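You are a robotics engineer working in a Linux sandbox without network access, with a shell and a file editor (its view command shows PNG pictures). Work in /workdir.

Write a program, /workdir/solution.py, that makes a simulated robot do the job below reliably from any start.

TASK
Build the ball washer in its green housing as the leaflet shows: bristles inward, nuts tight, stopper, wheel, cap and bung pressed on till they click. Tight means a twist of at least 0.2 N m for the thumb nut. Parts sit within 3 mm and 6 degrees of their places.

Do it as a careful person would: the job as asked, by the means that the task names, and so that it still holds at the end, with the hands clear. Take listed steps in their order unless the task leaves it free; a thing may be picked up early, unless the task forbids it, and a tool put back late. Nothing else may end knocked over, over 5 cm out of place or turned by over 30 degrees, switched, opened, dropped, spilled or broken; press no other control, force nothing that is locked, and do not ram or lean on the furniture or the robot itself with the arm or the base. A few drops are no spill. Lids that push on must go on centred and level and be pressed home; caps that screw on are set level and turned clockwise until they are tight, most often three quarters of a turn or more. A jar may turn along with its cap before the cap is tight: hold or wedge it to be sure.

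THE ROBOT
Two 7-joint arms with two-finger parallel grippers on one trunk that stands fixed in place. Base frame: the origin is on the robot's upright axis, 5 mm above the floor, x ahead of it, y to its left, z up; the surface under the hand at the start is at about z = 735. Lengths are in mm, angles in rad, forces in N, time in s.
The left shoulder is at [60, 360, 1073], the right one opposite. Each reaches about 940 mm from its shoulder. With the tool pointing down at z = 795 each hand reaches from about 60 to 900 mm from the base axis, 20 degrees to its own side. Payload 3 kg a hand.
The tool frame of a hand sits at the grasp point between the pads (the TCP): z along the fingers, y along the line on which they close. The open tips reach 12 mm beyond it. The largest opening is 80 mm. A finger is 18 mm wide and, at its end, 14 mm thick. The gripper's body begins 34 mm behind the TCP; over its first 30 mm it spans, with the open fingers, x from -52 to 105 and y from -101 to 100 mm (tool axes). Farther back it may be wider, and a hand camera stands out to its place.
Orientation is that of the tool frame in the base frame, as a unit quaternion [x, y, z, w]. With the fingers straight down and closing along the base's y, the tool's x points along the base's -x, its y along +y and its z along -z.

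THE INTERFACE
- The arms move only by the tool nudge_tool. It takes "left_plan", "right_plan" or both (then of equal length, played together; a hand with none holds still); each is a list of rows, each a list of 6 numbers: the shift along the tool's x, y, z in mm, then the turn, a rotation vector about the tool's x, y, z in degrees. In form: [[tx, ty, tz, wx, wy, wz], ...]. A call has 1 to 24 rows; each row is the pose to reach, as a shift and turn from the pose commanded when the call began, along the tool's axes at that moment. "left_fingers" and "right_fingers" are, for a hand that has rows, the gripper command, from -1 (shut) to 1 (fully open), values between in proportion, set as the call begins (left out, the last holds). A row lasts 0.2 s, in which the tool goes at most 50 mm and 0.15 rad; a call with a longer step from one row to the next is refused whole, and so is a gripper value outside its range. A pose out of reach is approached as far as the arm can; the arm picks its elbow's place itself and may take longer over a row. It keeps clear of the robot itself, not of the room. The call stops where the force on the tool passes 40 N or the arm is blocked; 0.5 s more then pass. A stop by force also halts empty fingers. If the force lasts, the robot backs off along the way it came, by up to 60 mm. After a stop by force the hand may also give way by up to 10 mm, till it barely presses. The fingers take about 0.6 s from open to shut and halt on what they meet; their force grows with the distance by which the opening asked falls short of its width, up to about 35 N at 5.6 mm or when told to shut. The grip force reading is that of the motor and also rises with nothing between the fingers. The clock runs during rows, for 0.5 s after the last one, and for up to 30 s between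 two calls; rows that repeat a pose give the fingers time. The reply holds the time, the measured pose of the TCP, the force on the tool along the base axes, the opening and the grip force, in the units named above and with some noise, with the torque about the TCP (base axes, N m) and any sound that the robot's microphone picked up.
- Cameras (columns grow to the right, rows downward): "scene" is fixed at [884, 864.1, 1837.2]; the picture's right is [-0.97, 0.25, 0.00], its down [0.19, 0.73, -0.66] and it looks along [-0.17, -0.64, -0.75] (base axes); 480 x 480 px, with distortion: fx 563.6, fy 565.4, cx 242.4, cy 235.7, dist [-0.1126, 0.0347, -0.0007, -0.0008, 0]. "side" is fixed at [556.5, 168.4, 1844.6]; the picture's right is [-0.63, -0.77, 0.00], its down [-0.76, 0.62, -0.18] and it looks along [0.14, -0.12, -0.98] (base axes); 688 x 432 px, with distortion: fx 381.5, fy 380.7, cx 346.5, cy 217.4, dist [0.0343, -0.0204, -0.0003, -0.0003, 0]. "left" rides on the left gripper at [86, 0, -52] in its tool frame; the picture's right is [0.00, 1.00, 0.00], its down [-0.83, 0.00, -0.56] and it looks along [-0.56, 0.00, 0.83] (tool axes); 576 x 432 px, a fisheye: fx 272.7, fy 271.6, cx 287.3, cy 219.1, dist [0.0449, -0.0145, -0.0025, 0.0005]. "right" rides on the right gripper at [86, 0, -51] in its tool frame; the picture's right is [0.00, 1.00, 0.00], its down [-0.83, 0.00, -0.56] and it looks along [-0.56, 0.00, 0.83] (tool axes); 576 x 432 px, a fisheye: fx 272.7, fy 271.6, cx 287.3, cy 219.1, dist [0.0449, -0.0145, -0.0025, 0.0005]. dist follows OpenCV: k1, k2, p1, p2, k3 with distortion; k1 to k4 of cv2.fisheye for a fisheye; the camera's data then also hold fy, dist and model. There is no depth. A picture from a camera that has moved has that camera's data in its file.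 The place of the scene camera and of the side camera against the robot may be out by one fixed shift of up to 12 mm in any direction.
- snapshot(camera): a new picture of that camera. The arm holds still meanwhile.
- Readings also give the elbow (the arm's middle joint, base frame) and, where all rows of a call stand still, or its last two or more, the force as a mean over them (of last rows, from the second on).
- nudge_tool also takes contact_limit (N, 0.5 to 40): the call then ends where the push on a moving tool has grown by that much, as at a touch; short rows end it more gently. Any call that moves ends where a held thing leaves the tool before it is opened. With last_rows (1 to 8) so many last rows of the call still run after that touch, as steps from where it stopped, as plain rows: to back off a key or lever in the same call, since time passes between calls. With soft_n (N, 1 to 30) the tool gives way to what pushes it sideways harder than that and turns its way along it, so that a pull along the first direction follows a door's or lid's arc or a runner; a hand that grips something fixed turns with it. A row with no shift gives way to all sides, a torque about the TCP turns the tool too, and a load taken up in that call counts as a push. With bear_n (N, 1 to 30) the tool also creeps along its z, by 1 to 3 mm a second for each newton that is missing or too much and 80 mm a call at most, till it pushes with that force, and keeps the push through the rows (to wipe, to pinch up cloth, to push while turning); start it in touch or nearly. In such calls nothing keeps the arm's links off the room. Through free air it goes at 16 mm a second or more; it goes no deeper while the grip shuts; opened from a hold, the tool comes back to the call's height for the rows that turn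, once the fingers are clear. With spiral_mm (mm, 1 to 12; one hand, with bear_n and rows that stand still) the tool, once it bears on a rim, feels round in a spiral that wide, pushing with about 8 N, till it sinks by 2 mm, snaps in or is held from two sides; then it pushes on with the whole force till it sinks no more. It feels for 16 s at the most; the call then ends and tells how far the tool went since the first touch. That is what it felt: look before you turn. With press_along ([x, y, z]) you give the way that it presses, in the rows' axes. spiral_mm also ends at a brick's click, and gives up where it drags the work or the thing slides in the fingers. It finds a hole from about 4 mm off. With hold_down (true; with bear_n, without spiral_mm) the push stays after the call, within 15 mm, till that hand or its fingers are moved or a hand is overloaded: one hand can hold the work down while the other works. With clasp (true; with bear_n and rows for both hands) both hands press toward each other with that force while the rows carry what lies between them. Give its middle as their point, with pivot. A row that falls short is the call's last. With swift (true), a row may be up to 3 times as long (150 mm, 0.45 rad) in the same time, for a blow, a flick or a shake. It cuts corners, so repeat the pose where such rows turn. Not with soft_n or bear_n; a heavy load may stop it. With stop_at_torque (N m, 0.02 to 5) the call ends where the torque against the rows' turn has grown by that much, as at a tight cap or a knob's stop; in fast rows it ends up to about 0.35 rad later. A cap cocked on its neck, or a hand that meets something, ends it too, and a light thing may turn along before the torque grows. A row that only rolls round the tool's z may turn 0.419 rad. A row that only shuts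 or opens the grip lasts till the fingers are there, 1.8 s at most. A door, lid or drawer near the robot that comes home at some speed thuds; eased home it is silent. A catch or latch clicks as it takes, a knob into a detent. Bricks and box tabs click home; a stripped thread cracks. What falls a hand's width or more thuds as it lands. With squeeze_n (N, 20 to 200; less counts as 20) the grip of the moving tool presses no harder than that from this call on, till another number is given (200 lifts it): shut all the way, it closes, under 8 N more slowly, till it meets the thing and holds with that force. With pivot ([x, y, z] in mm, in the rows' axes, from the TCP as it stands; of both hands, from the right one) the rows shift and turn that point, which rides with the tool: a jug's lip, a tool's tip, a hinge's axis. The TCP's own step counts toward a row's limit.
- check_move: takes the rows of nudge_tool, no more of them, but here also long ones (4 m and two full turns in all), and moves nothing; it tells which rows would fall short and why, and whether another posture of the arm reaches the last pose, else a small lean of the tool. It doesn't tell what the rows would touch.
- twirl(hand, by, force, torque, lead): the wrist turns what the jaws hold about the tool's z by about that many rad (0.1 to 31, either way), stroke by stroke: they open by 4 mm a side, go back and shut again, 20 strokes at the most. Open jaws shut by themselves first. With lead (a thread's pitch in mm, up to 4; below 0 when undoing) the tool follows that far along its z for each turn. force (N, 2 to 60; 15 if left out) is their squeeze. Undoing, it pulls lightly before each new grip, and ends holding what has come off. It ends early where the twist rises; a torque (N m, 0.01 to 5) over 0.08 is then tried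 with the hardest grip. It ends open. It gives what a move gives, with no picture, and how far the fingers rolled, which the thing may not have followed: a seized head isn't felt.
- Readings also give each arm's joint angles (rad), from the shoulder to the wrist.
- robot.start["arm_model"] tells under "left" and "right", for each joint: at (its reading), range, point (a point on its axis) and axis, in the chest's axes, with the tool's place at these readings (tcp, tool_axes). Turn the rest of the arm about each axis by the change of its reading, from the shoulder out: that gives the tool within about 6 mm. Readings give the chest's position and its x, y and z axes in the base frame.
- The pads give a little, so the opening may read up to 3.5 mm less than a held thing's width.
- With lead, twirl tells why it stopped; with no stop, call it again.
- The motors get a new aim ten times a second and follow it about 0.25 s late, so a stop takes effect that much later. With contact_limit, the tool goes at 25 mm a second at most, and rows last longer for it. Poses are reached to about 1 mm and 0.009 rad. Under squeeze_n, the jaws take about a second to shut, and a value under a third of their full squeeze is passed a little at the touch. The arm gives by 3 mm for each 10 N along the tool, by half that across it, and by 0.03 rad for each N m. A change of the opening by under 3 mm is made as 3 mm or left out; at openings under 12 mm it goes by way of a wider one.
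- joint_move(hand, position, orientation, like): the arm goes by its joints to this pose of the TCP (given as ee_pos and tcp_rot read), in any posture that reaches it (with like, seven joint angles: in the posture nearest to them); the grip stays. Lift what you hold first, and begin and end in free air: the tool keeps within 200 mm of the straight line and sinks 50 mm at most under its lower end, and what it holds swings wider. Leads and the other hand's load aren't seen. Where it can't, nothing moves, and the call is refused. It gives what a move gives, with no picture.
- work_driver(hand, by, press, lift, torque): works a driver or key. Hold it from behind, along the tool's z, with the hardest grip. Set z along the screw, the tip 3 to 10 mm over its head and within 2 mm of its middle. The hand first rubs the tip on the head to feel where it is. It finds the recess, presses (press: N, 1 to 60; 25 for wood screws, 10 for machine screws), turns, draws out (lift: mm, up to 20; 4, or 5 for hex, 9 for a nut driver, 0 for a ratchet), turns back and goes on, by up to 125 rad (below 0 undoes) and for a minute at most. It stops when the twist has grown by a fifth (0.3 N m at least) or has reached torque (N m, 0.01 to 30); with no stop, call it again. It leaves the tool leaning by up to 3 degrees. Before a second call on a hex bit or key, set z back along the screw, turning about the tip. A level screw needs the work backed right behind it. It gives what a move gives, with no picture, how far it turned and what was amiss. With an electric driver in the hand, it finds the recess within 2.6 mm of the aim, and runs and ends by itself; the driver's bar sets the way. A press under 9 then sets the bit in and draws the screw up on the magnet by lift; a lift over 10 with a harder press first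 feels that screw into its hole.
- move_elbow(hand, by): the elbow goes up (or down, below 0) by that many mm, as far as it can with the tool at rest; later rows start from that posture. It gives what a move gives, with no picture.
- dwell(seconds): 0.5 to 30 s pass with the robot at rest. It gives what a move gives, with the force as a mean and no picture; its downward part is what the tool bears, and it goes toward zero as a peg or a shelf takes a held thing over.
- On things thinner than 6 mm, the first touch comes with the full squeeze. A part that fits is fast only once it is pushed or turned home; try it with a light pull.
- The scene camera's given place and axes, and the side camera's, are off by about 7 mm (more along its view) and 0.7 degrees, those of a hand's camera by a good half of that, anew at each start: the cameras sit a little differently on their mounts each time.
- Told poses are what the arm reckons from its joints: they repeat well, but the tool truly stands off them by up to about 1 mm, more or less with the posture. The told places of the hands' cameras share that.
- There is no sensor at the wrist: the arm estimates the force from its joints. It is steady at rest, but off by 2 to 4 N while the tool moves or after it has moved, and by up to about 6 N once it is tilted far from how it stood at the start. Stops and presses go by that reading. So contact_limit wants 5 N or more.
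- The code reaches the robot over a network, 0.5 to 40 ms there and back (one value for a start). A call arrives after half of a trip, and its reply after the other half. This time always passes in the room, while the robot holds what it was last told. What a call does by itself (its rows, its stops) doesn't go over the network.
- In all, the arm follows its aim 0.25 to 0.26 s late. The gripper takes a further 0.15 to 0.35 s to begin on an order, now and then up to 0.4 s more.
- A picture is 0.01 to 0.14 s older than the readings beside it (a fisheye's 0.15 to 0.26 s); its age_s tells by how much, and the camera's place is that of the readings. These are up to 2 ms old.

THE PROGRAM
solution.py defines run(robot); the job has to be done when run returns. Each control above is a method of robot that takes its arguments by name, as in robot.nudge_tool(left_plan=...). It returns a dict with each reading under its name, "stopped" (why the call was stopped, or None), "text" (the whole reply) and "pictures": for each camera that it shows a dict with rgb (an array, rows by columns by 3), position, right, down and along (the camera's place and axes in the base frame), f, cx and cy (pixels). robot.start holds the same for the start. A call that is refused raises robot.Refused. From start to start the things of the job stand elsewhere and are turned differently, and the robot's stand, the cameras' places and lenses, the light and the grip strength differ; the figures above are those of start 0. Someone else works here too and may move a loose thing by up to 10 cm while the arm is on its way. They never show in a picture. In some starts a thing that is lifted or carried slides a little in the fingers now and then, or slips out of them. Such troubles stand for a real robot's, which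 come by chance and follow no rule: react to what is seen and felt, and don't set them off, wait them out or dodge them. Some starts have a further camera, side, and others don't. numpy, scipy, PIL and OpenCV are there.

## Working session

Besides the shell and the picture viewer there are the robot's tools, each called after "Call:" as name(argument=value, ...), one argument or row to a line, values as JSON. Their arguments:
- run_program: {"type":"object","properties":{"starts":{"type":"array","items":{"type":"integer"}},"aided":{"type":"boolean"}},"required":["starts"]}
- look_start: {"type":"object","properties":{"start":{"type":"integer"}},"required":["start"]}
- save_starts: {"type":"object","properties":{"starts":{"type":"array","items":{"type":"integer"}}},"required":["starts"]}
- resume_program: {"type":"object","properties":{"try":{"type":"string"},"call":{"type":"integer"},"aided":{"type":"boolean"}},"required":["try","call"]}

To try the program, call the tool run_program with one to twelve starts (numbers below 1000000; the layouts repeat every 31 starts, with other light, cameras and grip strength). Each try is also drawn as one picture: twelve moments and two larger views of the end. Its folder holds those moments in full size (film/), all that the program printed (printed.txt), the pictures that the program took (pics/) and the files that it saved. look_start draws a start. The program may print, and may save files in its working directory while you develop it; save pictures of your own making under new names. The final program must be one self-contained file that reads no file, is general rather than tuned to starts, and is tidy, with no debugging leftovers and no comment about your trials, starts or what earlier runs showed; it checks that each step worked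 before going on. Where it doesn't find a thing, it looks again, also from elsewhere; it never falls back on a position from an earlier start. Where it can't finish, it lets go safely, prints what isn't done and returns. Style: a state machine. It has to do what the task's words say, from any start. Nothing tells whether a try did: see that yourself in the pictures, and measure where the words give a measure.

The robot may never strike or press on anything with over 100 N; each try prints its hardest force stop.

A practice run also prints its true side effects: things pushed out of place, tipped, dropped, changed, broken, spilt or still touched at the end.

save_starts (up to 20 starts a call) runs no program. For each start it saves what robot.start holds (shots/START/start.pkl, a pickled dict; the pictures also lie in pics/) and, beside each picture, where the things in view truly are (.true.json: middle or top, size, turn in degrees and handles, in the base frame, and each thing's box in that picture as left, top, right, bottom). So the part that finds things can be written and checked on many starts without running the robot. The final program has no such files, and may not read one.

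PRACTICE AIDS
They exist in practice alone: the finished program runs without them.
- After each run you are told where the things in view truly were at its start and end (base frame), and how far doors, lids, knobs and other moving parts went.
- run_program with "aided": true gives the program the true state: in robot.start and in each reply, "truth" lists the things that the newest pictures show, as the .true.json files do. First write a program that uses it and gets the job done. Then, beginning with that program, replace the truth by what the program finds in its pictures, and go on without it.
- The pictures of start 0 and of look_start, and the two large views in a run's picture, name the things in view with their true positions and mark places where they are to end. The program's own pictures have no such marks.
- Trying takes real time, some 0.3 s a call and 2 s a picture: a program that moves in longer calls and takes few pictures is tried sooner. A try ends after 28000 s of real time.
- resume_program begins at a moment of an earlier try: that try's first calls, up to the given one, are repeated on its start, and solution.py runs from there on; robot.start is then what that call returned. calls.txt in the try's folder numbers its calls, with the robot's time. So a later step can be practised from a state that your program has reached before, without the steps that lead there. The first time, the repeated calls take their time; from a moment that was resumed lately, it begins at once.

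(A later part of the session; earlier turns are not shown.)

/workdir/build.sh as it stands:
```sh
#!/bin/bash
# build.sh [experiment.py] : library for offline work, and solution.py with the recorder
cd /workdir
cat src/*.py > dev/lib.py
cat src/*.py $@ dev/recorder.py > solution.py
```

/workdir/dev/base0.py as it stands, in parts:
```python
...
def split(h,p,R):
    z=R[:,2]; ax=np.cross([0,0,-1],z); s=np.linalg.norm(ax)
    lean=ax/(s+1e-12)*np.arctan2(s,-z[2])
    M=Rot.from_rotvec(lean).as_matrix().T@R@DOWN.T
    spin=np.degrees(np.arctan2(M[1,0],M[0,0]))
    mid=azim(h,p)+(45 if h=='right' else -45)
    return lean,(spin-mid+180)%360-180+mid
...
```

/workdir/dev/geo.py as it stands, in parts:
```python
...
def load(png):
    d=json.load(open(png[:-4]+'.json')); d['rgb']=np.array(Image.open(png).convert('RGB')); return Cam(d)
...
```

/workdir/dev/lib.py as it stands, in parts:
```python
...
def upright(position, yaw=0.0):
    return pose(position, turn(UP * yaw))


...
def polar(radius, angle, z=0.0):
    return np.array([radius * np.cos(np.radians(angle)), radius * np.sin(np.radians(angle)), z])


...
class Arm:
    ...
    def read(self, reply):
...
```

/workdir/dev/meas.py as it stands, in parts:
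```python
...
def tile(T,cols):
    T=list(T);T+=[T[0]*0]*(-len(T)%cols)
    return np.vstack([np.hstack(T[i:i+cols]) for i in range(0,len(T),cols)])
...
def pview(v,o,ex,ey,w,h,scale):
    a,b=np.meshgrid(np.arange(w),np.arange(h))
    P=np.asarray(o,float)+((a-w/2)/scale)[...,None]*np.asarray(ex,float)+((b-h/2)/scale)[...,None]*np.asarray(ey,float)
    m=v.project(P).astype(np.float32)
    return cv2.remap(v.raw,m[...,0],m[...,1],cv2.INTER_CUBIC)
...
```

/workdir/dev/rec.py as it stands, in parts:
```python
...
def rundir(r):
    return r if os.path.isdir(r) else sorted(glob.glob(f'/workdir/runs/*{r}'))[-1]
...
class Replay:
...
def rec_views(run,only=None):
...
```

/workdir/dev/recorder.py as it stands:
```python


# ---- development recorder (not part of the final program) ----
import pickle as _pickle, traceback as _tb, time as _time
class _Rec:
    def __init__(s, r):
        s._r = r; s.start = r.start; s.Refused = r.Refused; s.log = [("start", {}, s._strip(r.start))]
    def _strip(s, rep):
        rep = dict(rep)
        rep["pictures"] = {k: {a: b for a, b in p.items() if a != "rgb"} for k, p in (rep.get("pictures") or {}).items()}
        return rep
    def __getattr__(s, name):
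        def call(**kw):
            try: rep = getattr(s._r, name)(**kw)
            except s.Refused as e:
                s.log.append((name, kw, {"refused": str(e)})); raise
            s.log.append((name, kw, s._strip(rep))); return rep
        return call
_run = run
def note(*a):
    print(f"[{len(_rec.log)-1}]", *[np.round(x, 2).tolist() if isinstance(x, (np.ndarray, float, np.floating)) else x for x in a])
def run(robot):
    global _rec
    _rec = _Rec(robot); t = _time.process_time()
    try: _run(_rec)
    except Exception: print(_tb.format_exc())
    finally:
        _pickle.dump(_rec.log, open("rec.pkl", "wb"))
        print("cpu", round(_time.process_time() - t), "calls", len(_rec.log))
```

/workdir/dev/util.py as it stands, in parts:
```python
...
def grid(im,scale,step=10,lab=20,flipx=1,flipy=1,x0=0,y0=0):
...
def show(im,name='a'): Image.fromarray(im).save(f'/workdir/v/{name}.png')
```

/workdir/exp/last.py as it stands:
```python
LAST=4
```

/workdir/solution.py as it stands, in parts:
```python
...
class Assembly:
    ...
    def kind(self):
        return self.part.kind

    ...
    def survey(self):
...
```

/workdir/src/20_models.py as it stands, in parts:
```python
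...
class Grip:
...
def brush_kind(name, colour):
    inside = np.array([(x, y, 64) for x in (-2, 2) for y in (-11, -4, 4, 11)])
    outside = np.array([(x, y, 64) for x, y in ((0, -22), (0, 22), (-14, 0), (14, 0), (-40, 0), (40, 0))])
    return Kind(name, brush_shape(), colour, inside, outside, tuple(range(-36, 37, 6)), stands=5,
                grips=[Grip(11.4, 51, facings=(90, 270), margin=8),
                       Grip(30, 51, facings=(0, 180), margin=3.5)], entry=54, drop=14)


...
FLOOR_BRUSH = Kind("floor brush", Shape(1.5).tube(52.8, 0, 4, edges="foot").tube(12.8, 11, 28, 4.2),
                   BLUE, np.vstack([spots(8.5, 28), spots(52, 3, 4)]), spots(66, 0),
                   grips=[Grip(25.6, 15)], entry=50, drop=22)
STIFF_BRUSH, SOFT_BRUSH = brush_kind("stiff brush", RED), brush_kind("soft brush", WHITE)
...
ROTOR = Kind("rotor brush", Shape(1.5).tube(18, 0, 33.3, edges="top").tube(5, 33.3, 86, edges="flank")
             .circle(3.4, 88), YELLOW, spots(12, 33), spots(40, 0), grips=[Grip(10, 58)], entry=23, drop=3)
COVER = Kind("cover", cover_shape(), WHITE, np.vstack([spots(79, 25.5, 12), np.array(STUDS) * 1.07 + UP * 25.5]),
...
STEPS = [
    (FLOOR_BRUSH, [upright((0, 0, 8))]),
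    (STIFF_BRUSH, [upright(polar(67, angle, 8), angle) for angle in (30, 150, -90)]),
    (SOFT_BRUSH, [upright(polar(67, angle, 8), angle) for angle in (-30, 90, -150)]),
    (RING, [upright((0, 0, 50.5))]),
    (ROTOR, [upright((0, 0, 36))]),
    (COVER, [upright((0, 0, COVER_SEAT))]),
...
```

```bash
cd /workdir && ls runs shots v | head -100; cat runs/010_start2/printed.txt; ls runs/010_start2; cat dev/pv.py dev/calls.py dev/rec.py dev/util.py dev/meas.py
```

```text
runs:
003_start2
004_start2
005_start2
006_start14
006_start19
006_start21
007_start0
007_start30
008_start12
008_start16
008_start18
008_start21
008_start23
008_start4
008_start7
008_start8
009_start0
010_start2

shots:
0
1
10
11
12
13
14
15
16
17
18
19
2
20
21
22
23
24
25
26
27
28
29
3
30
31
32
33
34
35
36
37
38
39
4
5
6
7
8
9

v:
a.png
all_scene.png
all_side.png
b.png
leaf14.png
leaf19.png
leaf21.png
top0.png
top1.png
top2.png
[26] housing [749.02, -10.74, 749.44] -5.53 0.81
[66] housing [748.92, -10.43, 749.5] -5.44 0.76
[87] missing []
[87] == floor brush [0.0, 0.0] left 0 135.0 54.51 25.6 0.65
[95] seen [-0.13, 0.23, -0.01] -0.0 0.74
[99] seen [3.34, 0.84, 0.0] -0.0 0.08
[104] == floor brush [0.0, 0.0] left 0 135.0 54.51 25.6 0.66
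[112] seen [0.58, -1.09, -0.0] -0.0 0.76
[116] seen [0.22, 0.11, 0.0] -0.0 0.66
[124] width 24.7 25.6 [1.86, 1.52, -1.83]
[126] held [-0.65, 0.24, -0.44] [-0.18, 1.19, 0.0] 0.81 24.7
[131] held [0.02, -0.08, -0.03] [0.01, 0.23, 0.0] 0.84 24.7
[131] goal [-0.12, 0.01, -0.06] 0.71
[135] held [0.02, -0.09, -0.0] [-0.09, -0.06, 0.0] 0.71 24.7
[135] goal [-0.24, -0.32, 0.13] 0.7
[154] insert 0.0 [[51.7, -0.6], [49.4, -1.4], [47.2, -1.1], [45.6, -1.7], [43.3, -0.3], [41.7, -1.2], [35.6, -3.1], [29.3, -1.2], [23.7, -3.2], [17.5, -1.3], [11.3, -1.7], [7.2, 1.2], [7.2, 3.6], [7.2, 7.1], [7.2, 10.5], [7.2, 14.0]] [-6.84, 3.93, 14.0]
[158] verify [0.91, -0.72, 6.34] 0.65 0.65
[158] == stiff brush [58.02, 33.5] right -15 175.85 204.51 30 2.1
[171] seen [-0.24, -0.29, -0.01] 0.68 0.64
[175] seen [-0.48, 0.24, -0.04] -1.38 0.58
[183] width 29.2 30 [-1.15, 1.85, -1.5]
[185] held [-1.05, -0.12, 1.23] [-0.04, -0.95, 0.08] 0.81 29.2
[190] held [-0.89, 0.02, 0.51] [0.01, 1.15, 0.15] 0.83 29.2
[190] goal [0.61, 0.08, 0.05] 0.78
[194] held [-0.43, 0.0, 0.16] [0.01, 0.78, 0.17] 0.85 29.2
[194] goal [0.02, -0.18, 0.05] 0.72
[215] insert 1.85 [[54.5, 0.3], [53.2, 0.6], [50.7, 0.7], [48.9, 1.3], [47.4, 1.6], [45.1, 1.1], [39.3, -1.5], [33.2, -0.6], [27.0, -0.8], [20.9, -1.3], [15.3, -1.3], [9.3, -1.3], [7.4, -1.6], [6.6, 0.6], [6.6, 3.5], [6.6, 6.5], [6.6, 9.2], [6.4, 11.9]] [-6.69, -0.92, 11.94]
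[219] verify [0.3, 0.37, 5.26] 0.84 0.64
[219] == stiff brush [-58.02, 33.5] right 0 175.85 324.51 30 0.8
[227] seen [-0.56, 0.18, -0.01] 0.13 0.67
[231] seen [-0.0, -0.15, -0.01] -0.33 0.57
[239] width 29.3 30 [-0.82, -0.51, -0.17]
[241] held [-1.54, 0.02, 1.08] [0.96, -0.92, -0.08] 0.82 29.3
[247] held [-0.53, 0.17, 0.54] [0.1, 0.24, -0.06] 0.79 29.3
[247] goal [-0.41, -0.63, 0.03] 0.82
[251] held [-0.23, 0.08, 0.11] [0.1, 0.27, 0.05] 0.77 29.3
[251] goal [-0.05, 0.44, -0.15] 0.82
[270] insert 4.92 [[55.2, -0.9], [52.7, -0.6], [50.9, -0.6], [48.8, -0.1], [46.8, -0.4], [44.7, -0.9], [39.0, -1.7], [32.8, -0.5], [27.3, -1.3], [21.2, -2.3], [15.2, 0.5], [8.7, -1.3], [7.0, -0.5], [6.6, 2.1], [6.5, 5.1], [6.4, 8.7]] [-2.18, -4.51, 8.67]
[274] verify [-1.5, 0.08, 5.88] 0.36 0.63
[274] == stiff brush [0.0, -67.0] right 0 265.85 174.51 11.4 0.78
[282] seen [-0.99, -0.42, -0.0] -1.6 0.72
[286] seen [-0.8, -1.04, 0.0] 1.54 0.74
[294] width 11.3 11.4 [0.08, 0.34, 0.29]
[296] held [-0.39, -0.14, -0.73] [0.47, -1.15, -0.31] 0.7 11.3
[301] held [0.77, 0.27, -0.46] [0.0, -0.58, -0.95] 0.81 11.3
[301] goal [0.29, -0.48, 0.02] 0.76
[305] held [0.61, 0.08, -0.48] [0.06, -0.38, -0.18] 0.8 11.3
[305] goal [0.23, -0.1, -0.07] 0.78
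[312] insert 8.63 [[56.1, 3.2], [56.1, 5.3], [56.1, 8.2], [56.1, 11.8]] [-3.13, 0.34, 11.79]
[316] verify [-1.01, 0.71, 5.54] 1.21 0.54
cpu 20 calls 325
calls.txt
film
film.png
pics
printed.txt
rec.pkl
solution.py
# pv.py run scale cols call... : pictures of a run by call number (turned upright), -c crop
import sys
from rec import *
a=sys.argv[1:];crop=None
if a[0]=='-c': crop=list(map(int,a[1].split(',')));a=a[2:]
L=load_rec(a[0]);sc=float(a[1]);T=[]
idx=[]
for t in a[3:]:
    if '-' in t: x,y=map(int,t.split('-'));idx+=[i for i in range(x,min(y+1,len(L))) if L[i][0]=='snapshot']
    else: idx.append(max(i for i in range(int(t)+1) if L[i][0]=='snapshot'))
for i in idx:
    im=np.asarray(Image.open(list(L[i][2]['pictures'].values())[0]['file']).convert('RGB'))[::-1,::-1]
    if crop: im=im[crop[1]:crop[3],crop[0]:crop[2]]
    im=gam(cv2.resize(im,None,fx=sc,fy=sc,interpolation=cv2.INTER_AREA if sc<1 else cv2.INTER_CUBIC),0.8)
    cv2.putText(im,str(i),(2,14),0,0.5,(0,255,255),1);T.append(im)
show(tile(T,min(int(a[2]),len(T))))
# calls.py run from to [-j]
import sys
from rec import *
L=load_rec(sys.argv[1])
for i in range(int(sys.argv[2]),min(len(L),int(sys.argv[3])+1)):
    n,kw,r=L[i]
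    if n=='snapshot': print(i,'snap',kw['camera']);continue
    if 'refused' in r: print(i,n,r);continue
    h=kw.get('hand') or ('left' if 'left_plan' in kw else 'right')
    o={k:(round(v,2) if isinstance(v,float) else v) for k,v in kw.items() if not k.endswith('_plan') and k!='hand'}
    if h+'_ee_pos' not in r: print(i,n,r['text'][:200]);continue
    rows=kw.get(h+'_plan',[[0]*6])
    extra={k:v for k,v in r.items() if not k.startswith(('left','right','chest')) and k not in('clock','text','pictures','truth') and v}
    print(i,n[:5],h[0],len(rows),np.round(rows[-1],1).tolist(),o or '',r[h+'_ee_pos'],'F',r[h+'_contact_force'],'w',r[h+'_width'],np.degrees(r[h+'_joint angles']).round().astype(int).tolist() if '-j' in sys.argv else '',r[h+'_moment'] if '-m' in sys.argv else '',extra or '')
from meas import *
import glob,os
from PIL import Image
def rundir(r):
    return r if os.path.isdir(r) else sorted(glob.glob(f'/workdir/runs/*{r}'))[-1]
def load_rec(run):
    run=rundir(run)
    L=pickle.load(open(run+'/rec.pkl','rb'))
    F=sorted((f for f in glob.glob(run+'/pics/*.png')),key=lambda f:int(os.path.basename(f).split('_')[0]))
    n=sum(len(l[2].get('pictures',{})) for l in L[1:])
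    rest=F[len(F)-n:] if n<=len([f for f in F if '/000_' not in f]) else [f for f in F if '/000_' not in f]
    for k,p in L[0][2]['pictures'].items(): p['file']=f'{run}/pics/000_{k}.png'
    for l in L[1:]:
        for k,p in l[2].get('pictures',{}).items():
            if rest: p['file']=rest.pop(0); assert p['file'].endswith(k+'.png')
    return L
def with_rgb(rep):
    rep=dict(rep);rep['pictures']={k:dict(p,rgb=np.asarray(Image.open(p['file']).convert('RGB'))) for k,p in rep.get('pictures',{}).items()};return rep
class End(BaseException): pass
class Replay:
    class Refused(Exception): pass
    def __init__(s,run,stop=10**9): s.log=load_rec(run);s.i=0;s.start=with_rgb(s.log[0][2]);s.stop=stop
    def __getattr__(s,name):
        def call(**kw):
            if s.i+1>=min(len(s.log),s.stop+1): raise End('end')
            s.i+=1;n,k,rep=s.log[s.i]
            if n!=name: raise End(f'diverged at {s.i}: {name} vs {n}')
            if 'refused' in rep: raise s.Refused(rep['refused'])
            return with_rgb(rep)
        return call
def rec_views(run,only=None):
    R=Replay(run);arms={n:Arm(R,n) for n in('left','right')};V=[]
    for i,(n,kw,rep) in enumerate(R.log):
        if n=='snapshot' and kw['camera'] in arms:
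            if only is not None and i not in only: continue
            R.i=i-1;a=arms[kw['camera']];v=a.look();v.hand=a.name;v.call=i;v.raw=with_rgb(rep)['pictures'][a.name]['rgb'];V.append(v)
        else:
            for a in arms.values():
                if a.name+'_ee_pos' in rep: a.read(rep)
    return V
import json,glob,pickle,numpy as np
from geo import *
def truth(s):
    seen={};
    for f in sorted(glob.glob(f'/workdir/shots/{s}/pics/*.true.json')):
        for t in json.load(open(f))['things']:
            t.pop('box',None); seen[json.dumps(t)]=t
    return list(seen.values())
def cams(s): return {k:load(f'/workdir/shots/{s}/pics/000_{k}.png') for k in('side','scene','left','right')}
def tablez(s): return [t for t in truth(s) if t['name']=='thumb nut'][0]['foot_top_z'][0]
def grid(im,scale,step=10,lab=20,flipx=1,flipy=1,x0=0,y0=0):
    im=im.copy();h,w=im.shape[:2];o=im.copy()
    for ax,n,fl,c0 in ((0,w,flipx,x0),(1,h,flipy,y0)):
        half=n/2/scale
        for v in np.arange(np.ceil((c0-half)/step)*step,c0+half,step):
            q=int(round(n/2+fl*(v-c0)*scale))
            big=abs(v/lab-round(v/lab))<1e-6
            cv2.line(o,(q,0) if ax==0 else (0,q),(q,h) if ax==0 else (w,q),(0,255,255) if big else (160,160,255),1)
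            if big:
                for t in (im,o): cv2.putText(t,f'{v:g}',(q+2,12) if ax==0 else (2,q-2),0,0.42,(255,255,0),1)
    return cv2.addWeighted(im,0.7,o,0.3,0)
def gam(im,g=0.6): return (255*(im/255.)**g).astype(np.uint8)
def show(im,name='a'): Image.fromarray(im).save(f'/workdir/v/{name}.png')
from lib import *
from util import show,gam,grid
import pickle
NOM=pose((86,0,-52),np.array([[0,1,0],[-np.cos(np.radians(34.2)),0,-np.sin(np.radians(34.2))],[-np.sin(np.radians(34.2)),0,np.cos(np.radians(34.2))]]).T)
def load_views(run):
    L=pickle.load(open(run+'/log.pkl','rb'));V=[]
    told={}
    for h in('left','right'):
        ms=[]
        for l in L:
            if l['hand']==h:
                c=camera_pose(l['pic']);R=c[:3,:3]@NOM[:3,:3].T
                ms.append(R.T@(c[:3,3]-l['read'][h+'_ee_pos']))
        if ms: told[h]=pose(np.mean(ms,0),NOM[:3,:3])
    for l in L:
        h=l['hand'];v=View(l['pic'],camera_pose(l['pic'])@inverse(told[h]),told[h],l['read'][h+'_width']);v.hand=h;v.tag=l['tag'];v.raw=np.asarray(l['pic']['rgb']);V.append(v)
    return V
def overlay(v,bodies,sc=2,crop=None,others=(),own=False,g=0.7):
    im=gam(cv2.resize(v.raw,None,fx=sc,fy=sc,interpolation=cv2.INTER_CUBIC),g)
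    allp=[]
    for s,f in bodies:
        m=Match(v,s,f,others,2)
        px=m.found-m.normals*m.offsets[:,None]; allp.append(px)
        for p,a in zip(px,m.agreeing()):
            cv2.circle(im,tuple((((p+0.5)*sc-0.5)*16).astype(int)),16,(0,255,255) if a else (255,0,255),-1,cv2.LINE_AA,4)
    if crop:
        P=np.vstack(allp); c=((P.min(0)+P.max(0))/2*sc).astype(int) if len(P) else np.array([crop,crop])
        im=cv2.copyMakeBorder(im,crop,crop,crop,crop,cv2.BORDER_CONSTANT)[c[1]+crop//2:c[1]+crop//2+crop,c[0]+crop//2:c[0]+crop//2+crop]
    return im
def tile(T,cols):
    T=list(T);T+=[T[0]*0]*(-len(T)%cols)
    return np.vstack([np.hstack(T[i:i+cols]) for i in range(0,len(T),cols)])
def shape_fit(make,par,frame,views,free,reaches,pose_spread,mounts=None,jitter=0.0,others=(),ps=5):
    """fit pose + named shape parameters (+ mounts, + per view offsets)"""
    par=dict(par);hands=sorted({v.hand for v in views}) if mounts is not None else []
    nv=len(views) if jitter else 0
    x=np.zeros(6+len(free)+6*len(hands)+6*nv)
    spread=np.r_[pose_spread,[ps]*len(free),[6,6,6,.8,.8,.8]*len(hands),[jitter]*0,([jitter]*3+[jitter/8]*3)*nv]
    tools=[v.tool for v in views];m0=[v.mount for v in views];piv=frame[:3,3].copy()
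    cache={}
    def unpack(x):
        key=tuple(x[6:6+len(free)])
        p=dict(par)
        for k,d in zip(free,key): p[k]+=d
        if key not in cache: cache[key]=make(**p)
        o=6+len(free)
        for i,v in enumerate(views):
            if hands: j=o+6*hands.index(v.hand); v.mount=moved(m0[i],x[j:j+6],m0[i][:3,3])
            if nv: j=o+6*len(hands)+6*i; v.tool=moved(tools[i],x[j:j+6],tools[i][:3,3])
        return cache[key],moved(frame,x[:6],piv),p
    for reach in reaches:
        s,f,p=unpack(x);M=[];S=[]
        for v in views: M.append(Match(v,s,f,others,reach));S.append(v.seen)
        n0=len(s.edges);base=s
        def err(x):
            s,f,_=unpack(x);E=[]
            if len(s.edges)!=n0: s=base
            for m,seen in zip(M,S):
                c=m.view.camera
                m.points=s.outline((inverse(f)@c)[:3,3])[0][seen]
                E.append(m.errors(inverse(c)@f))
            return np.concatenate(E)
        x=robust_step(err,np.concatenate([m.weights for m in M]),x,spread,max(0.7,reach/3))
    s,f,p=unpack(x)
    print('support',[round(float(m.agreeing().mean()),2) for m in M],'med',np.round(np.median(np.abs(err(x))),2))
    print('pose',f[:3,3].round(2),round(yaw_of(f),2),round(tilt_of(f),2),{k:round(float(p[k]),2) for k in free})
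    o=6+len(free)
    for i,h in enumerate(hands):
        print(h,x[o+6*i:o+6*i+6].round(2)); mounts[h]=[v.mount for v in views if v.hand==h][0]
    if nv and hands: print(x[o+6*len(hands):].reshape(-1,6).round(2))
    return s,f,p
def views005():
    V=load_views('/workdir/runs/005_start2');x=pickle.load(open('/workdir/dev/sift005.pkl','rb'))
    for i,v in enumerate(V):
        o=0 if v.hand=='left' else 6
        v.tool=moved(v.tool,x[12+6*i:18+6*i],v.tool[:3,3]);v.mount=moved(v.mount,x[o:o+6],v.mount[:3,3])
    return V
def pview(v,o,ex,ey,w,h,scale):
    a,b=np.meshgrid(np.arange(w),np.arange(h))
    P=np.asarray(o,float)+((a-w/2)/scale)[...,None]*np.asarray(ex,float)+((b-h/2)/scale)[...,None]*np.asarray(ey,float)
    m=v.project(P).astype(np.float32)
    return cv2.remap(v.raw,m[...,0],m[...,1],cv2.INTER_CUBIC)
def tri(obs):
    from scipy.optimize import least_squares
    v=obs[0][0];r=least_squares(lambda P:np.concatenate([v.project(P)-uv for v,uv in obs]),apply(v.camera,(0,0,180)))
    return r.x,np.abs(r.fun).max()
```

View /workdir/start0/pics/000_scene.png

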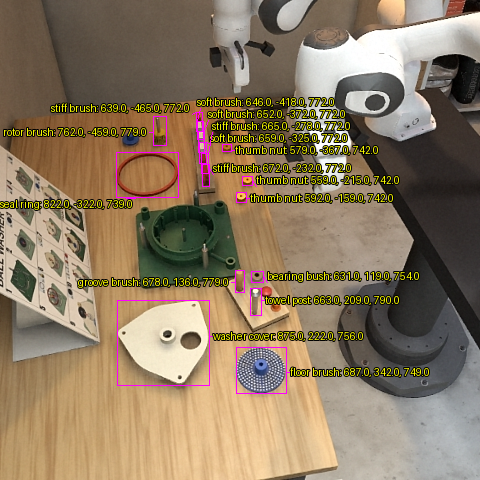

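```bash
cd /workdir && python -c "
from PIL import Image
for n in ('leaf14','leaf19','leaf21'): print(Image.open(f'v/{n}.png').size)"
```

```text
(1960, 1470)
(1960, 1470)
(1960, 1470)
```

View /workdir/v/leaf14.png

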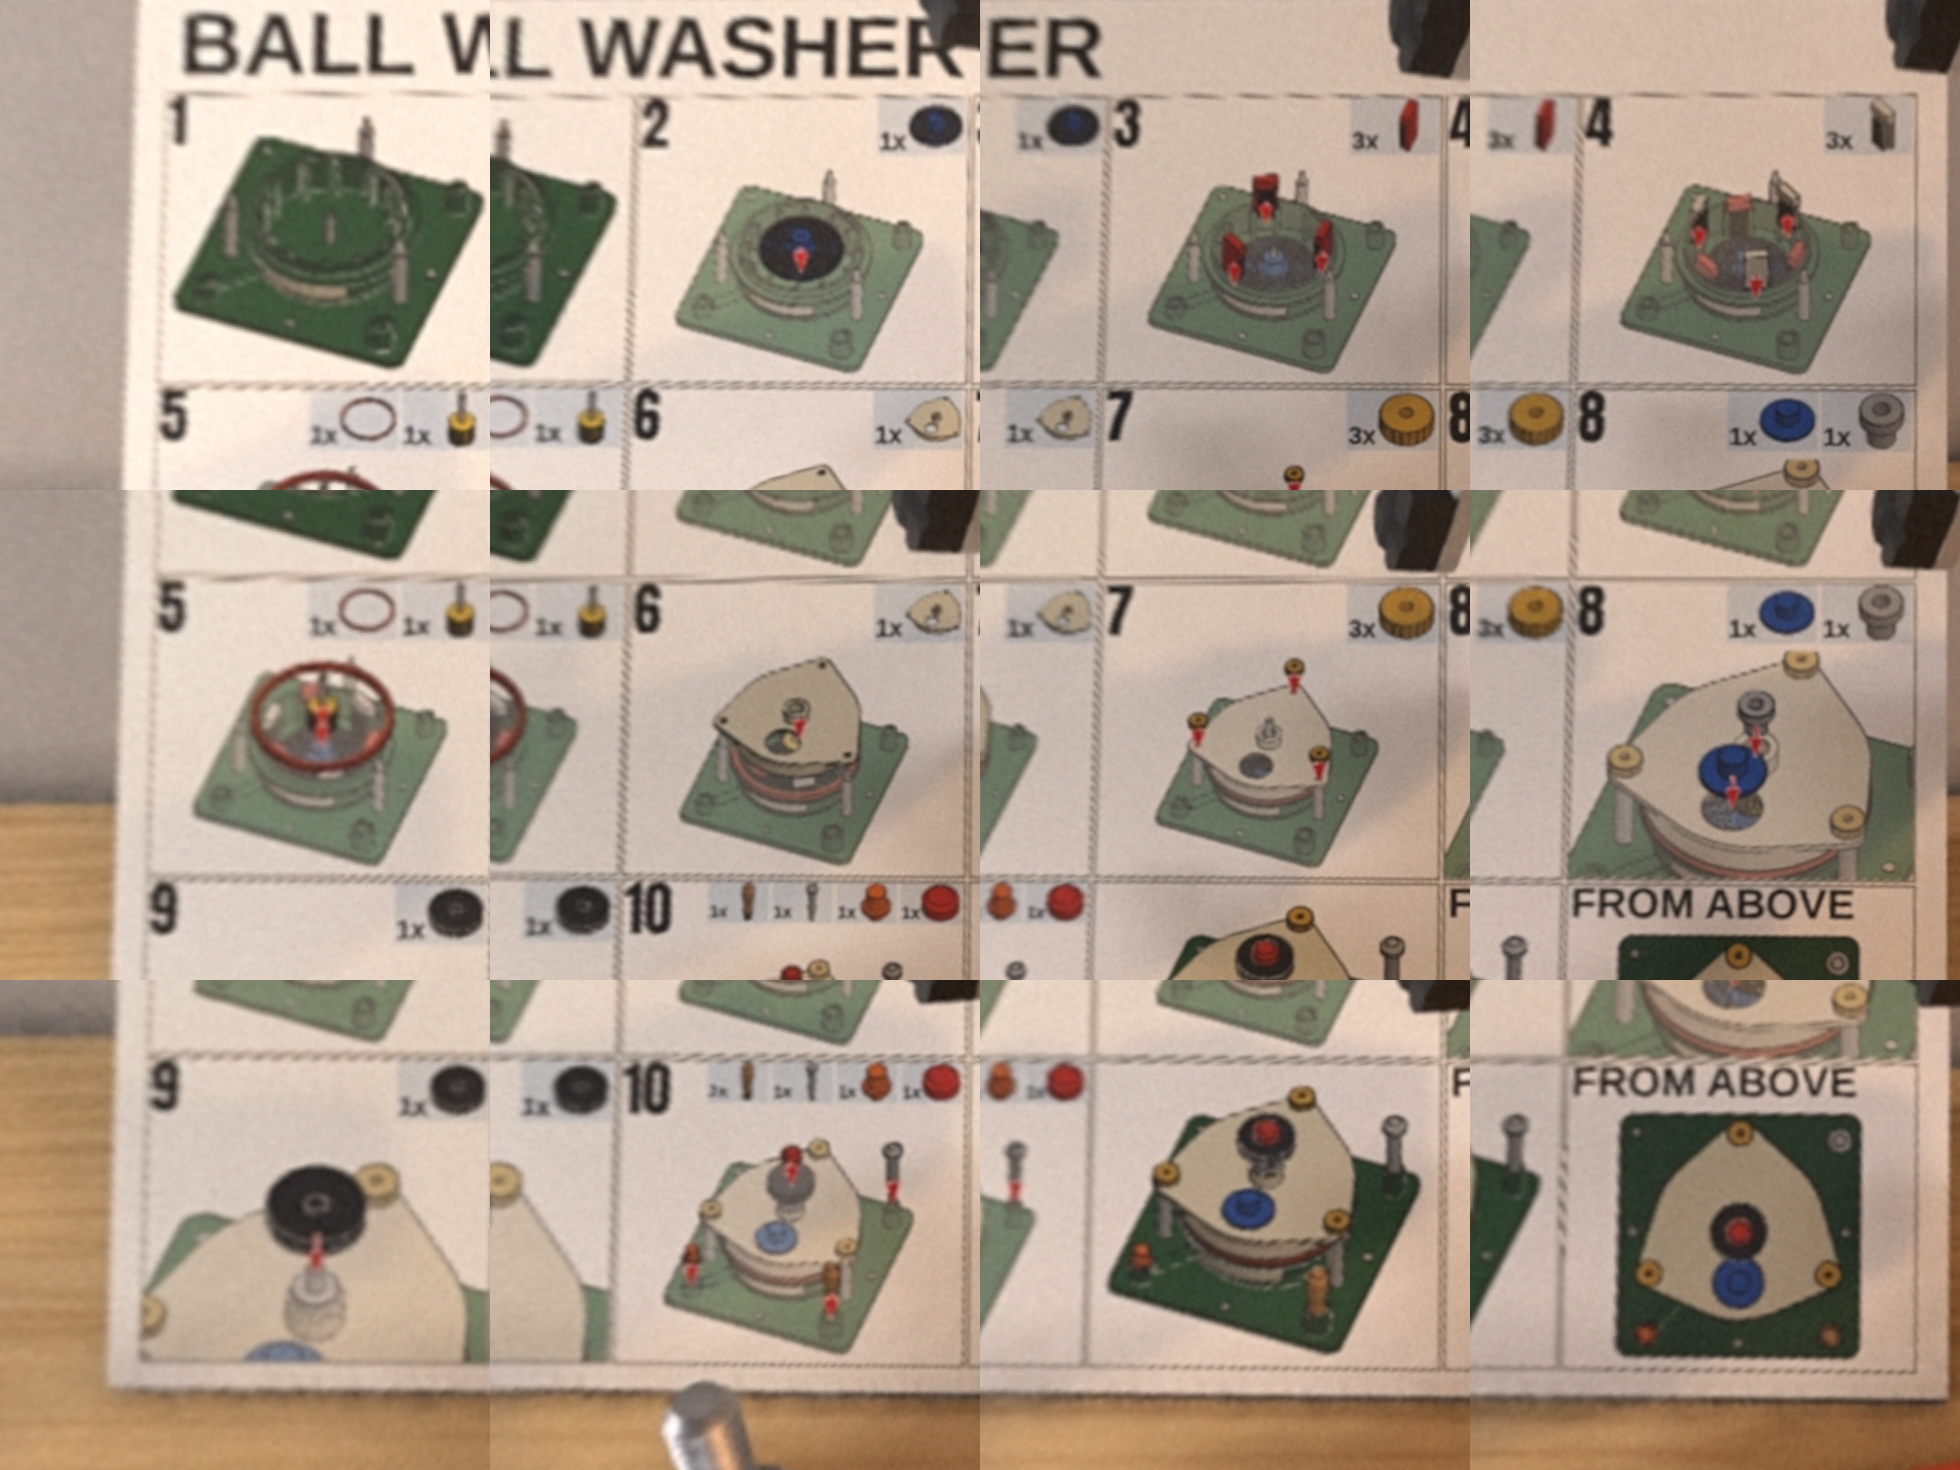

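```bash
cd /workdir && python - <<'E'
import re
p='src/20_models.py';s=open(p).read()
s=s.replace("(FLOOR_BRUSH, [upright((0, 0, 8))])","(FLOOR_BRUSH, [upright((0, 0, 16))])")
s=s.replace("polar(67, angle, 8)","polar(66, angle, 16)")
s=s.replace("(ROTOR, [upright((0, 0, 36))])","(ROTOR, [upright((0, 0, 44))])")
s=s.replace("grips=[Grip(25.6, 15)], entry=50, drop=22","grips=[Grip(25.6, 15)], entry=43, drop=16")
s=s.replace("entry=54, drop=14","entry=49, drop=10")
s=s.replace("grips=[Grip(10, 58)], entry=23","grips=[Grip(10, 58)], entry=15")
open(p,'w').write(s)
E
echo "LAST=10" > exp/last.py && ./build.sh exp/last.py
```

```text
(no output)
```

Call:
run_program(
  starts=[2],
  aided=true,
)

```text
start 2: the program ran to its end; ended at 662 s after 499 calls; force stops 1, the hardest at 46 N; side effects: bw brush is still touched; bw seal is still touched; picture: runs/011_start2/film.png
truly, at the start (base frame, mm): floor brush middle [629.0, 386.0, 764.0], turned -102.0 degrees; stiff brush middle [633.0, -200.0, 787.0], turned -94.0 degrees; soft brush middle [626.0, -294.0, 787.0], turned -94.0 degrees; stiff brush middle [629.0, -247.0, 787.0], turned -94.0 degrees; soft brush middle [623.0, -341.0, 787.0], turned -94.0 degrees; stiff brush middle [616.0, -435.0, 787.0], turned -94.0 degrees; soft brush middle [619.0, -388.0, 787.0], turned -94.0 degrees; rotor brush middle [730.0, -435.0, 794.0], turned -97.0 degrees; seal ring middle [769.0, -281.0, 754.0], turned -95.0 degrees; washer cover middle [828.0, 263.0, 771.0], turned -96.0 degrees; bearing bush middle [628.0, 168.0, 769.0], turned -86.0 degrees; towel post middle [672.0, 254.0, 805.0], turned -86.0 degrees; groove brush middle [677.0, 179.0, 794.0], turned -86.0 degrees; thumb nut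 middle [545.0, -52.0, 757.0], turned -105.0 degrees; thumb nut middle [528.0, -235.0, 757.0], turned -79.0 degrees; thumb nut middle [567.0, -326.0, 757.0], turned -86.0 degrees
truly, at the end (base frame, mm): floor brush middle [749.0, -10.0, 780.0], turned -179.0 degrees; stiff brush middle [743.0, -74.0, 798.0], turned 174.0 degrees; soft brush middle [770.0, 31.0, 801.0], turned 133.0 degrees; stiff brush middle [807.0, 16.0, 798.0], turned -66.0 degrees; soft brush middle [746.0, -60.0, 789.0], turned 165.0 degrees; stiff brush middle [698.0, 26.0, 798.0], turned 55.0 degrees; soft brush middle [691.0, -37.0, 798.0], turned 115.0 degrees; rotor brush middle [730.0, -435.0, 794.0], turned -97.0 degrees; seal ring middle [751.0, -10.0, 832.0], turned -72.0 degrees; washer cover middle [828.0, 263.0, 771.0], turned -96.0 degrees; bearing bush middle [628.0, 168.0, 769.0], turned -86.0 degrees; towel post middle [672.0, 254.0, 805.0], turned -86.0 degrees; groove brush middle [677.0, 179.0, 794.0], turned -86.0 degrees; thumb nut middle [545.0, -52.0, 757.0], turned -105.0 degrees; thumb nut middle [528.0, -235.0, 757.0], turned -79.0 degrees; thumb nut middle [567.0, -326.0, 757.0], turned -86.0 degrees
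7, 12.71]
[362] verify [1.12, -1.17, -11.81] 0.39 0.4
[362] == soft brush [0.0, 66.0] right 8 265.79 354.5 11.4 1.38
[370] seen [-0.27, 4.57, -0.0] 1.18 0.67
[374] seen [-0.45, -5.21, -0.0] 0.5 0.78
[382] width 11.2 11.4 [0.97, -0.54, -0.23]
[384] held [0.07, 0.01, 0.12] [0.68, -1.75, 0.0] 0.63 11.2
[390] held [0.15, 0.07, -0.91] [0.13, 0.47, -0.05] 0.76 11.2
[390] goal [-0.37, -0.09, -0.08] 0.74
[394] held [0.47, 0.05, 0.57] [-0.07, 3.39, 0.01] 0.77 11.2
[394] goal [0.05, 0.01, 0.1] 0.7
[403] insert 0.0 [[49.9, -0.1], [47.9, 1.6], [45.9, 2.5], [45.9, 5.4], [45.9, 8.4], [45.8, 11.4]] [1.1, -0.57, 11.44]
[407] verify [1.02, 1.42, -6.39] 0.08 0.35
[407] == soft brush [-57.16, -33.0] right 0 175.79 24.5 30 0.36
[416] seen [-0.28, -0.27, -0.01] -0.54 0.58
[420] seen [0.3, 0.14, -0.01] -0.25 0.6
[428] width 29.3 30 [-0.2, 0.78, -1.66]
[430] held [-0.69, 0.05, 0.65] [0.62, 0.41, -0.29] 0.77 29.3
[436] held [-0.2, -0.22, 0.25] [-0.14, -0.41, 0.02] 0.74 29.3
[436] goal [-0.66, -0.44, -0.11] 0.76
[440] held [0.04, -0.08, -0.06] [-0.16, 0.14, 0.02] 0.74 29.3
[440] goal [0.08, -0.03, -0.08] 0.77
[461] insert 0.0 [[50.4, 0.7], [48.3, 1.5], [46.2, 3.0], [44.4, 2.2], [42.5, 2.4], [42.0, 3.9], [39.2, 2.4], [31.7, 1.6], [26.5, 1.9], [21.2, 2.9], [15.0, 2.3], [9.0, 1.8], [2.7, 2.0], [1.0, 1.7], [-1.1, 2.1], [-1.1, 6.0], [-1.1, 9.8], [-1.1, 13.5]] [-2.86, -3.05, 13.53]
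[465] verify [0.61, 0.2, -1.29] 1.27 0.67
[465] == seal ring [0.0, 0.0] right 0 232.5 257.0 8.1 1.04
[474] seen [0.09, -0.26, -0.04] -0.0 0.93
[478] seen [-0.22, -0.34, -0.14] -0.0 0.89
[486] width 7.0 8.1 [-0.12, -0.32, 0.9]
[488] held [1.27, 0.16, -0.15] [0.0, 0.21, 0.9] 0.83 7.0
[493] held [0.08, -0.01, -0.07] [-0.1, 0.0, 0.05] 0.82 7.0
[493] goal [-0.03, -0.26, 0.08] 0.63
[497] held [0.03, 0.07, -0.21] [-0.07, 0.08, 0.03] 0.82 7.0
[497] goal [-0.06, 0.07, 0.17] 0.54
Traceback (most recent call last):
  File "solution.py", line 1306, in run
    try: _run(_rec)
         ~~~~^^^^^^
  File "solution.py", line 1280, in run
    Assembly(robot).run()
    ~~~~~~~~~~~~~~~~~~~^^
  File "solution.py", line 1093, in run
    state = getattr(self, state.name.lower())()
  File "solution.py", line 1235, in carry
    self.arm.settle(self.place_pose(self.kind.entry + height), stride=10)
    ~~~~~~~~~~~~~~~^^^^^^^^^^^^^^^^^^^^^^^^^^^^^^^^^^^^^^^^^^^^^^^^^^^^^^
  File "solution.py", line 847, in settle
    raise Trouble(f"the {self.name} hand met something")
<run_path>.Trouble: the right hand met something

cpu 24 calls 500
```

```bash
cd /workdir && sed -n 15,62p runs/011_start2/printed.txt | cut -c1-330; cd dev && python pv.py 011_start2 0.62 4 318-407
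```

```text
[142] == stiff brush [57.16, 33.0] right -15 175.79 204.5 30 1.57
[155] seen [-0.05, -0.48, -0.01] 0.12 0.65
[159] seen [-0.22, 0.1, -0.04] -0.16 0.52
[167] width 29.2 30 [-1.37, 0.74, -1.76]
[169] held [-1.13, 0.05, 1.01] [0.58, -1.14, -0.28] 0.8 29.2
[174] held [-0.84, 0.11, 0.49] [0.13, 1.13, -0.03] 0.84 29.2
[174] goal [0.38, -0.03, 0.12] 0.76
[178] held [-0.3, 0.05, 0.08] [0.08, 0.77, 0.03] 0.84 29.2
[178] goal [0.53, -0.31, -0.04] 0.74
[201] insert 0.0 [[50.2, 0.0], [48.1, 0.4], [45.9, -1.0], [43.9, -1.2], [42.6, -0.6], [40.4, -1.3], [34.6, 0.4], [28.0, -1.3], [22.7, -0.1], [16.3, -0.1], [10.4, -1.0], [3.9, 0.7], [2.6, 0.9], [0.7, 0.5], [-1.1, -0.2], [-1.1, 2.8], [-1.1, 4.4], [-1.1, 6.6], [-1.1, 9.2], [-1.3, 12.1]] [-6.14, -4.74, 12.1]
[205] verify [1.65, 0.45, -2.61] 0.74 0.6
[205] == stiff brush [-57.16, 33.0] right 0 175.79 324.5 30 0.22
[213] seen [0.16, -0.19, -0.01] 0.26 0.53
[217] seen [0.06, 0.12, -0.01] -0.6 0.52
[225] width 29.3 30 [-0.46, -0.58, -0.1]
[227] held [-1.48, 0.37, 0.9] [1.11, 0.05, -0.23] 0.8 29.3
[233] held [-0.29, 0.26, 0.34] [0.23, -0.27, -0.08] 0.77 29.3
[233] goal [-0.45, -0.34, -0.13] 0.82
[237] held [-0.19, 0.09, 0.05] [0.17, 0.51, 0.11] 0.79 29.3
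[237] goal [-0.07, -0.2, 0.12] 0.82
[258] insert 0.0 [[50.0, -0.5], [48.0, 0.7], [45.8, 0.6], [43.6, 1.7], [42.1, 1.5], [39.7, 1.7], [33.7, 2.7], [28.0, 1.0], [22.3, 1.5], [16.0, -0.4], [10.3, 0.1], [4.4, 0.6], [1.9, 1.6], [-0.2, 2.3], [-1.6, 3.7], [-1.6, 6.4], [-1.7, 9.8], [-1.8, 13.4]] [-4.08, -1.2, 13.41]
[262] verify [0.08, -2.73, -2.14] 1.88 0.61
[262] == stiff brush [0.0, -66.0] right 0 265.79 174.5 11.4 0.2
[270] seen [-0.06, -0.17, 0.0] 0.27 0.66
[274] seen [-0.73, -1.2, 0.0] 0.75 0.7
[282] width 11.3 11.4 [0.8, 0.11, -1.35]
[284] held [-0.17, 0.18, -0.72] [0.76, -1.31, -0.11] 0.73 11.3
[289] held [0.89, 0.06, -0.52] [0.12, -0.71, -0.08] 0.82 11.3
[289] goal [0.24, -0.84, -0.06] 0.78
[293] held [0.51, 0.07, -0.43] [-0.1, -0.23, -0.32] 0.81 11.3
[293] goal [0.15, 0.32, -0.04] 0.78
[312] insert 0.0 [[49.3, -1.0], [48.5, -0.7], [45.9, 0.1], [43.8, 1.0], [41.8, 1.4], [40.1, 1.1], [33.7, 1.4], [27.3, 0.9], [22.3, 2.2], [16.8, 2.4], [12.2, 5.1], [8.0, 10.2], [5.6, 10.7], [4.0, 10.1], [2.3, 10.0], [2.3, 12.1]] [-11.07, 0.52, 12.12]
[316] verify [0.28, -3.41, 5.06] 1.47 0.69
[316] == soft brush [57.16, -33.0] right -8 265.79 234.5 11.4 0.89
[324] seen [-0.41, -0.35, -0.0] 0.23 0.76
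[328] seen [-0.56, 0.11, -0.01] 0.68 0.68
[336] width 11.3 11.4 [0.03, 0.54, -1.32]
[338] held [0.31, 0.28, -0.14] [0.15, 1.21, 0.0] 0.43 11.3
[343] held [0.61, 0.11, 0.03] [0.72, 0.05, -0.16] 0.69 11.2
[343] goal [0.23, 0.01, -0.13] 0.77
[347] held [0.3, 0.03, -0.13] [0.04, 0.0, -0.15] 0.81 11.2
[347] goal [0.17, -0.04, 0.12] 0.77
[358] insert 0.0 [[49.8, -0.4], [47.9, -0.5], [46.2, 0.0], [45.3, 1.0], [45.3, 3.8], [45.3, 6.7], [45.3, 10.0], [45.5, 12.7]] [-1.75, -2.87, 12.71]
[362] verify [1.12, -1.17, -11.81] 0.39 0.4
[362] == soft brush [0.0, 66.0] right 8 265.79 354.5 11.4 1.38
[370] seen [-0.27, 4.57, -0.0] 1.18 0.67
[374] seen [-0.45, -5.21, -0.0] 0.5 0.78
[382] width 11.2 11.4 [0.97, -0.54, -0.23]
```

View /workdir/v/a.png

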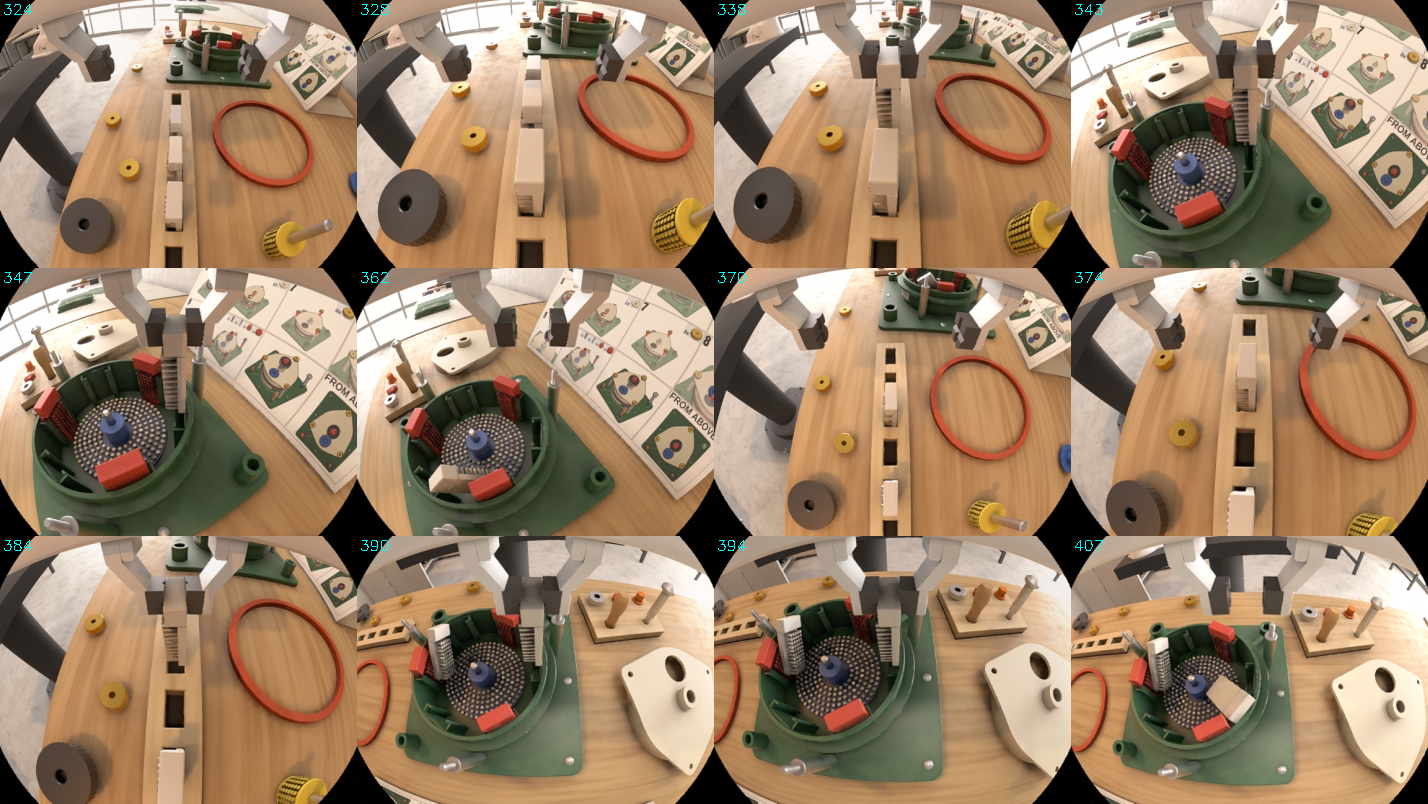

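```bash
cd /workdir/dev && cat > ctx.py <<'E'
# replay a run offline with its own solution.py up to a call; gives the Assembly object and calibrated views
import sys,os,pickle,io,contextlib
from rec import *
def mounts_of(run):
    run=rundir(run);f=run+'/cal.pkl'
    if not os.path.exists(f):
        src=open(run+'/solution.py').read().split('# ---- development recorder')[0]
        import types;m=types.ModuleType('old');sys.modules['old']=m;g=m.__dict__;exec(src,g);g['note']=lambda *a:None
        A=g['Assembly'](Replay(run))
        try: A.survey()
        except End as e: print(e)
        pickle.dump(({a.name:a.mount for a in A.arms},A.bench.housing,[(p.kind.name,p.frame) for p in A.bench.parts]),open(f,'wb'))
    return pickle.load(open(f,'rb'))
def cviews(run,only=None,cal=None):
    M,H,P=mounts_of(cal or run);V=rec_views(run,only)
    for v in V: v.mount=M[v.hand]
    return {v.call:v for v in V},H,P
E
cat > t1.py <<'E'
from ctx import *
V,H,P=cviews('011_start2',[343,347,362,390,394,407,178,237,293])
T=[]
for c,ang in((347,-150),(394,-30),(362,-30),(407,90),(293,-30),(293,-150),(237,90),(178,-30)):
    F=H@upright(polar(66,ang,61),ang)
    im=pview(V[c],F[:3,3],-F[:3,1],-F[:3,0],360,240,7)
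    T.append(grid(gam(im,0.5),7,5,10,-1,-1,0,66))
show(tile(T,4))
E
python t1.py
```

```text
Traceback (most recent call last):
  File "/workdir/dev/t1.py", line 2, in <module>
    V,H,P=cviews('011_start2',[343,347,362,390,394,407,178,237,293])
          ~~~~~~^^^^^^^^^^^^^^^^^^^^^^^^^^^^^^^^^^^^^^^^^^^^^^^^^^^^
  File "/workdir/dev/ctx.py", line 15, in cviews
    M,H,P=mounts_of(cal or run);V=rec_views(run,only)
                                  ~~~~~~~~~^^^^^^^^^^
  File "/workdir/dev/rec.py", line 32, in rec_views
    R=Replay(run);arms={n:Arm(R,n) for n in('left','right')};V=[]
                          ~~~^^^^^
  File "/workdir/dev/lib.py", line 748, in __init__
    camera = camera_pose(robot.snapshot(camera=name)["pictures"][name])
                         ~~~~~~~~~~~~~~~~~~~~~~~~~~~~~~~~~~~~~~~^^^^^^
KeyError: 'left'
```

```bash
cd /workdir/dev && sed -i "s/arms={n:Arm(R,n) for n in('left','right')};V=\[\]/arms={n:Arm(R,n) for n in [R.log[1][1]['camera'],R.log[2][1]['camera']]};V=[]/" rec.py && python t1.py && echo ok
```

```text
ok
```

View /workdir/v/a.png

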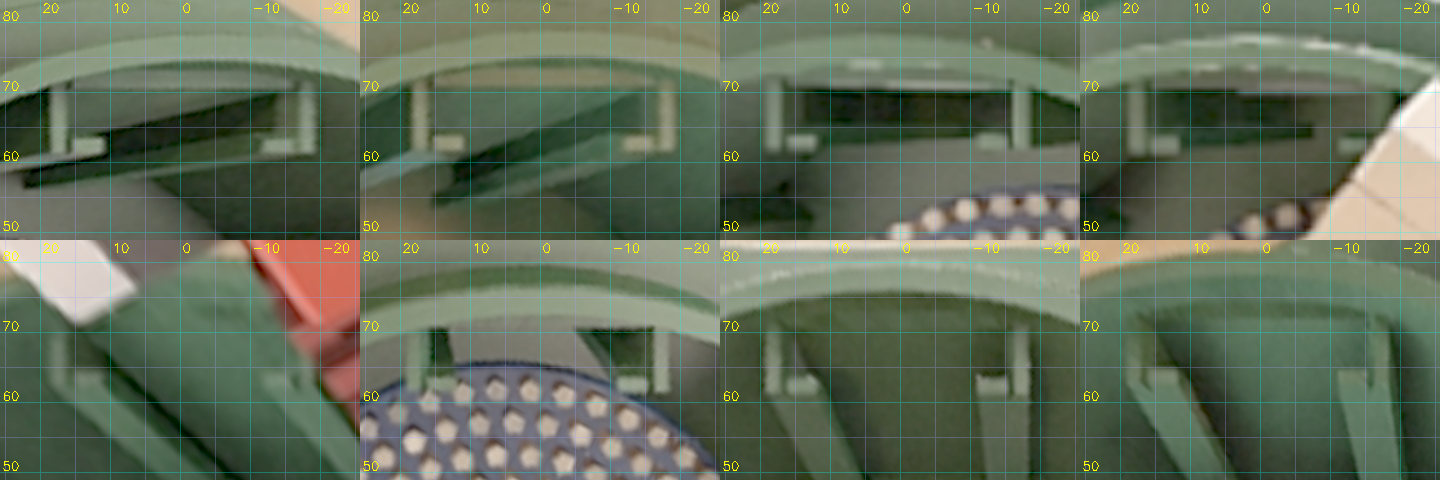

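```bash
cd /workdir/dev && python pv.py -c 228,60,348,260 011_start2 2.8 5 178 237 293 347 394 && echo ok
```

```text
ok
```

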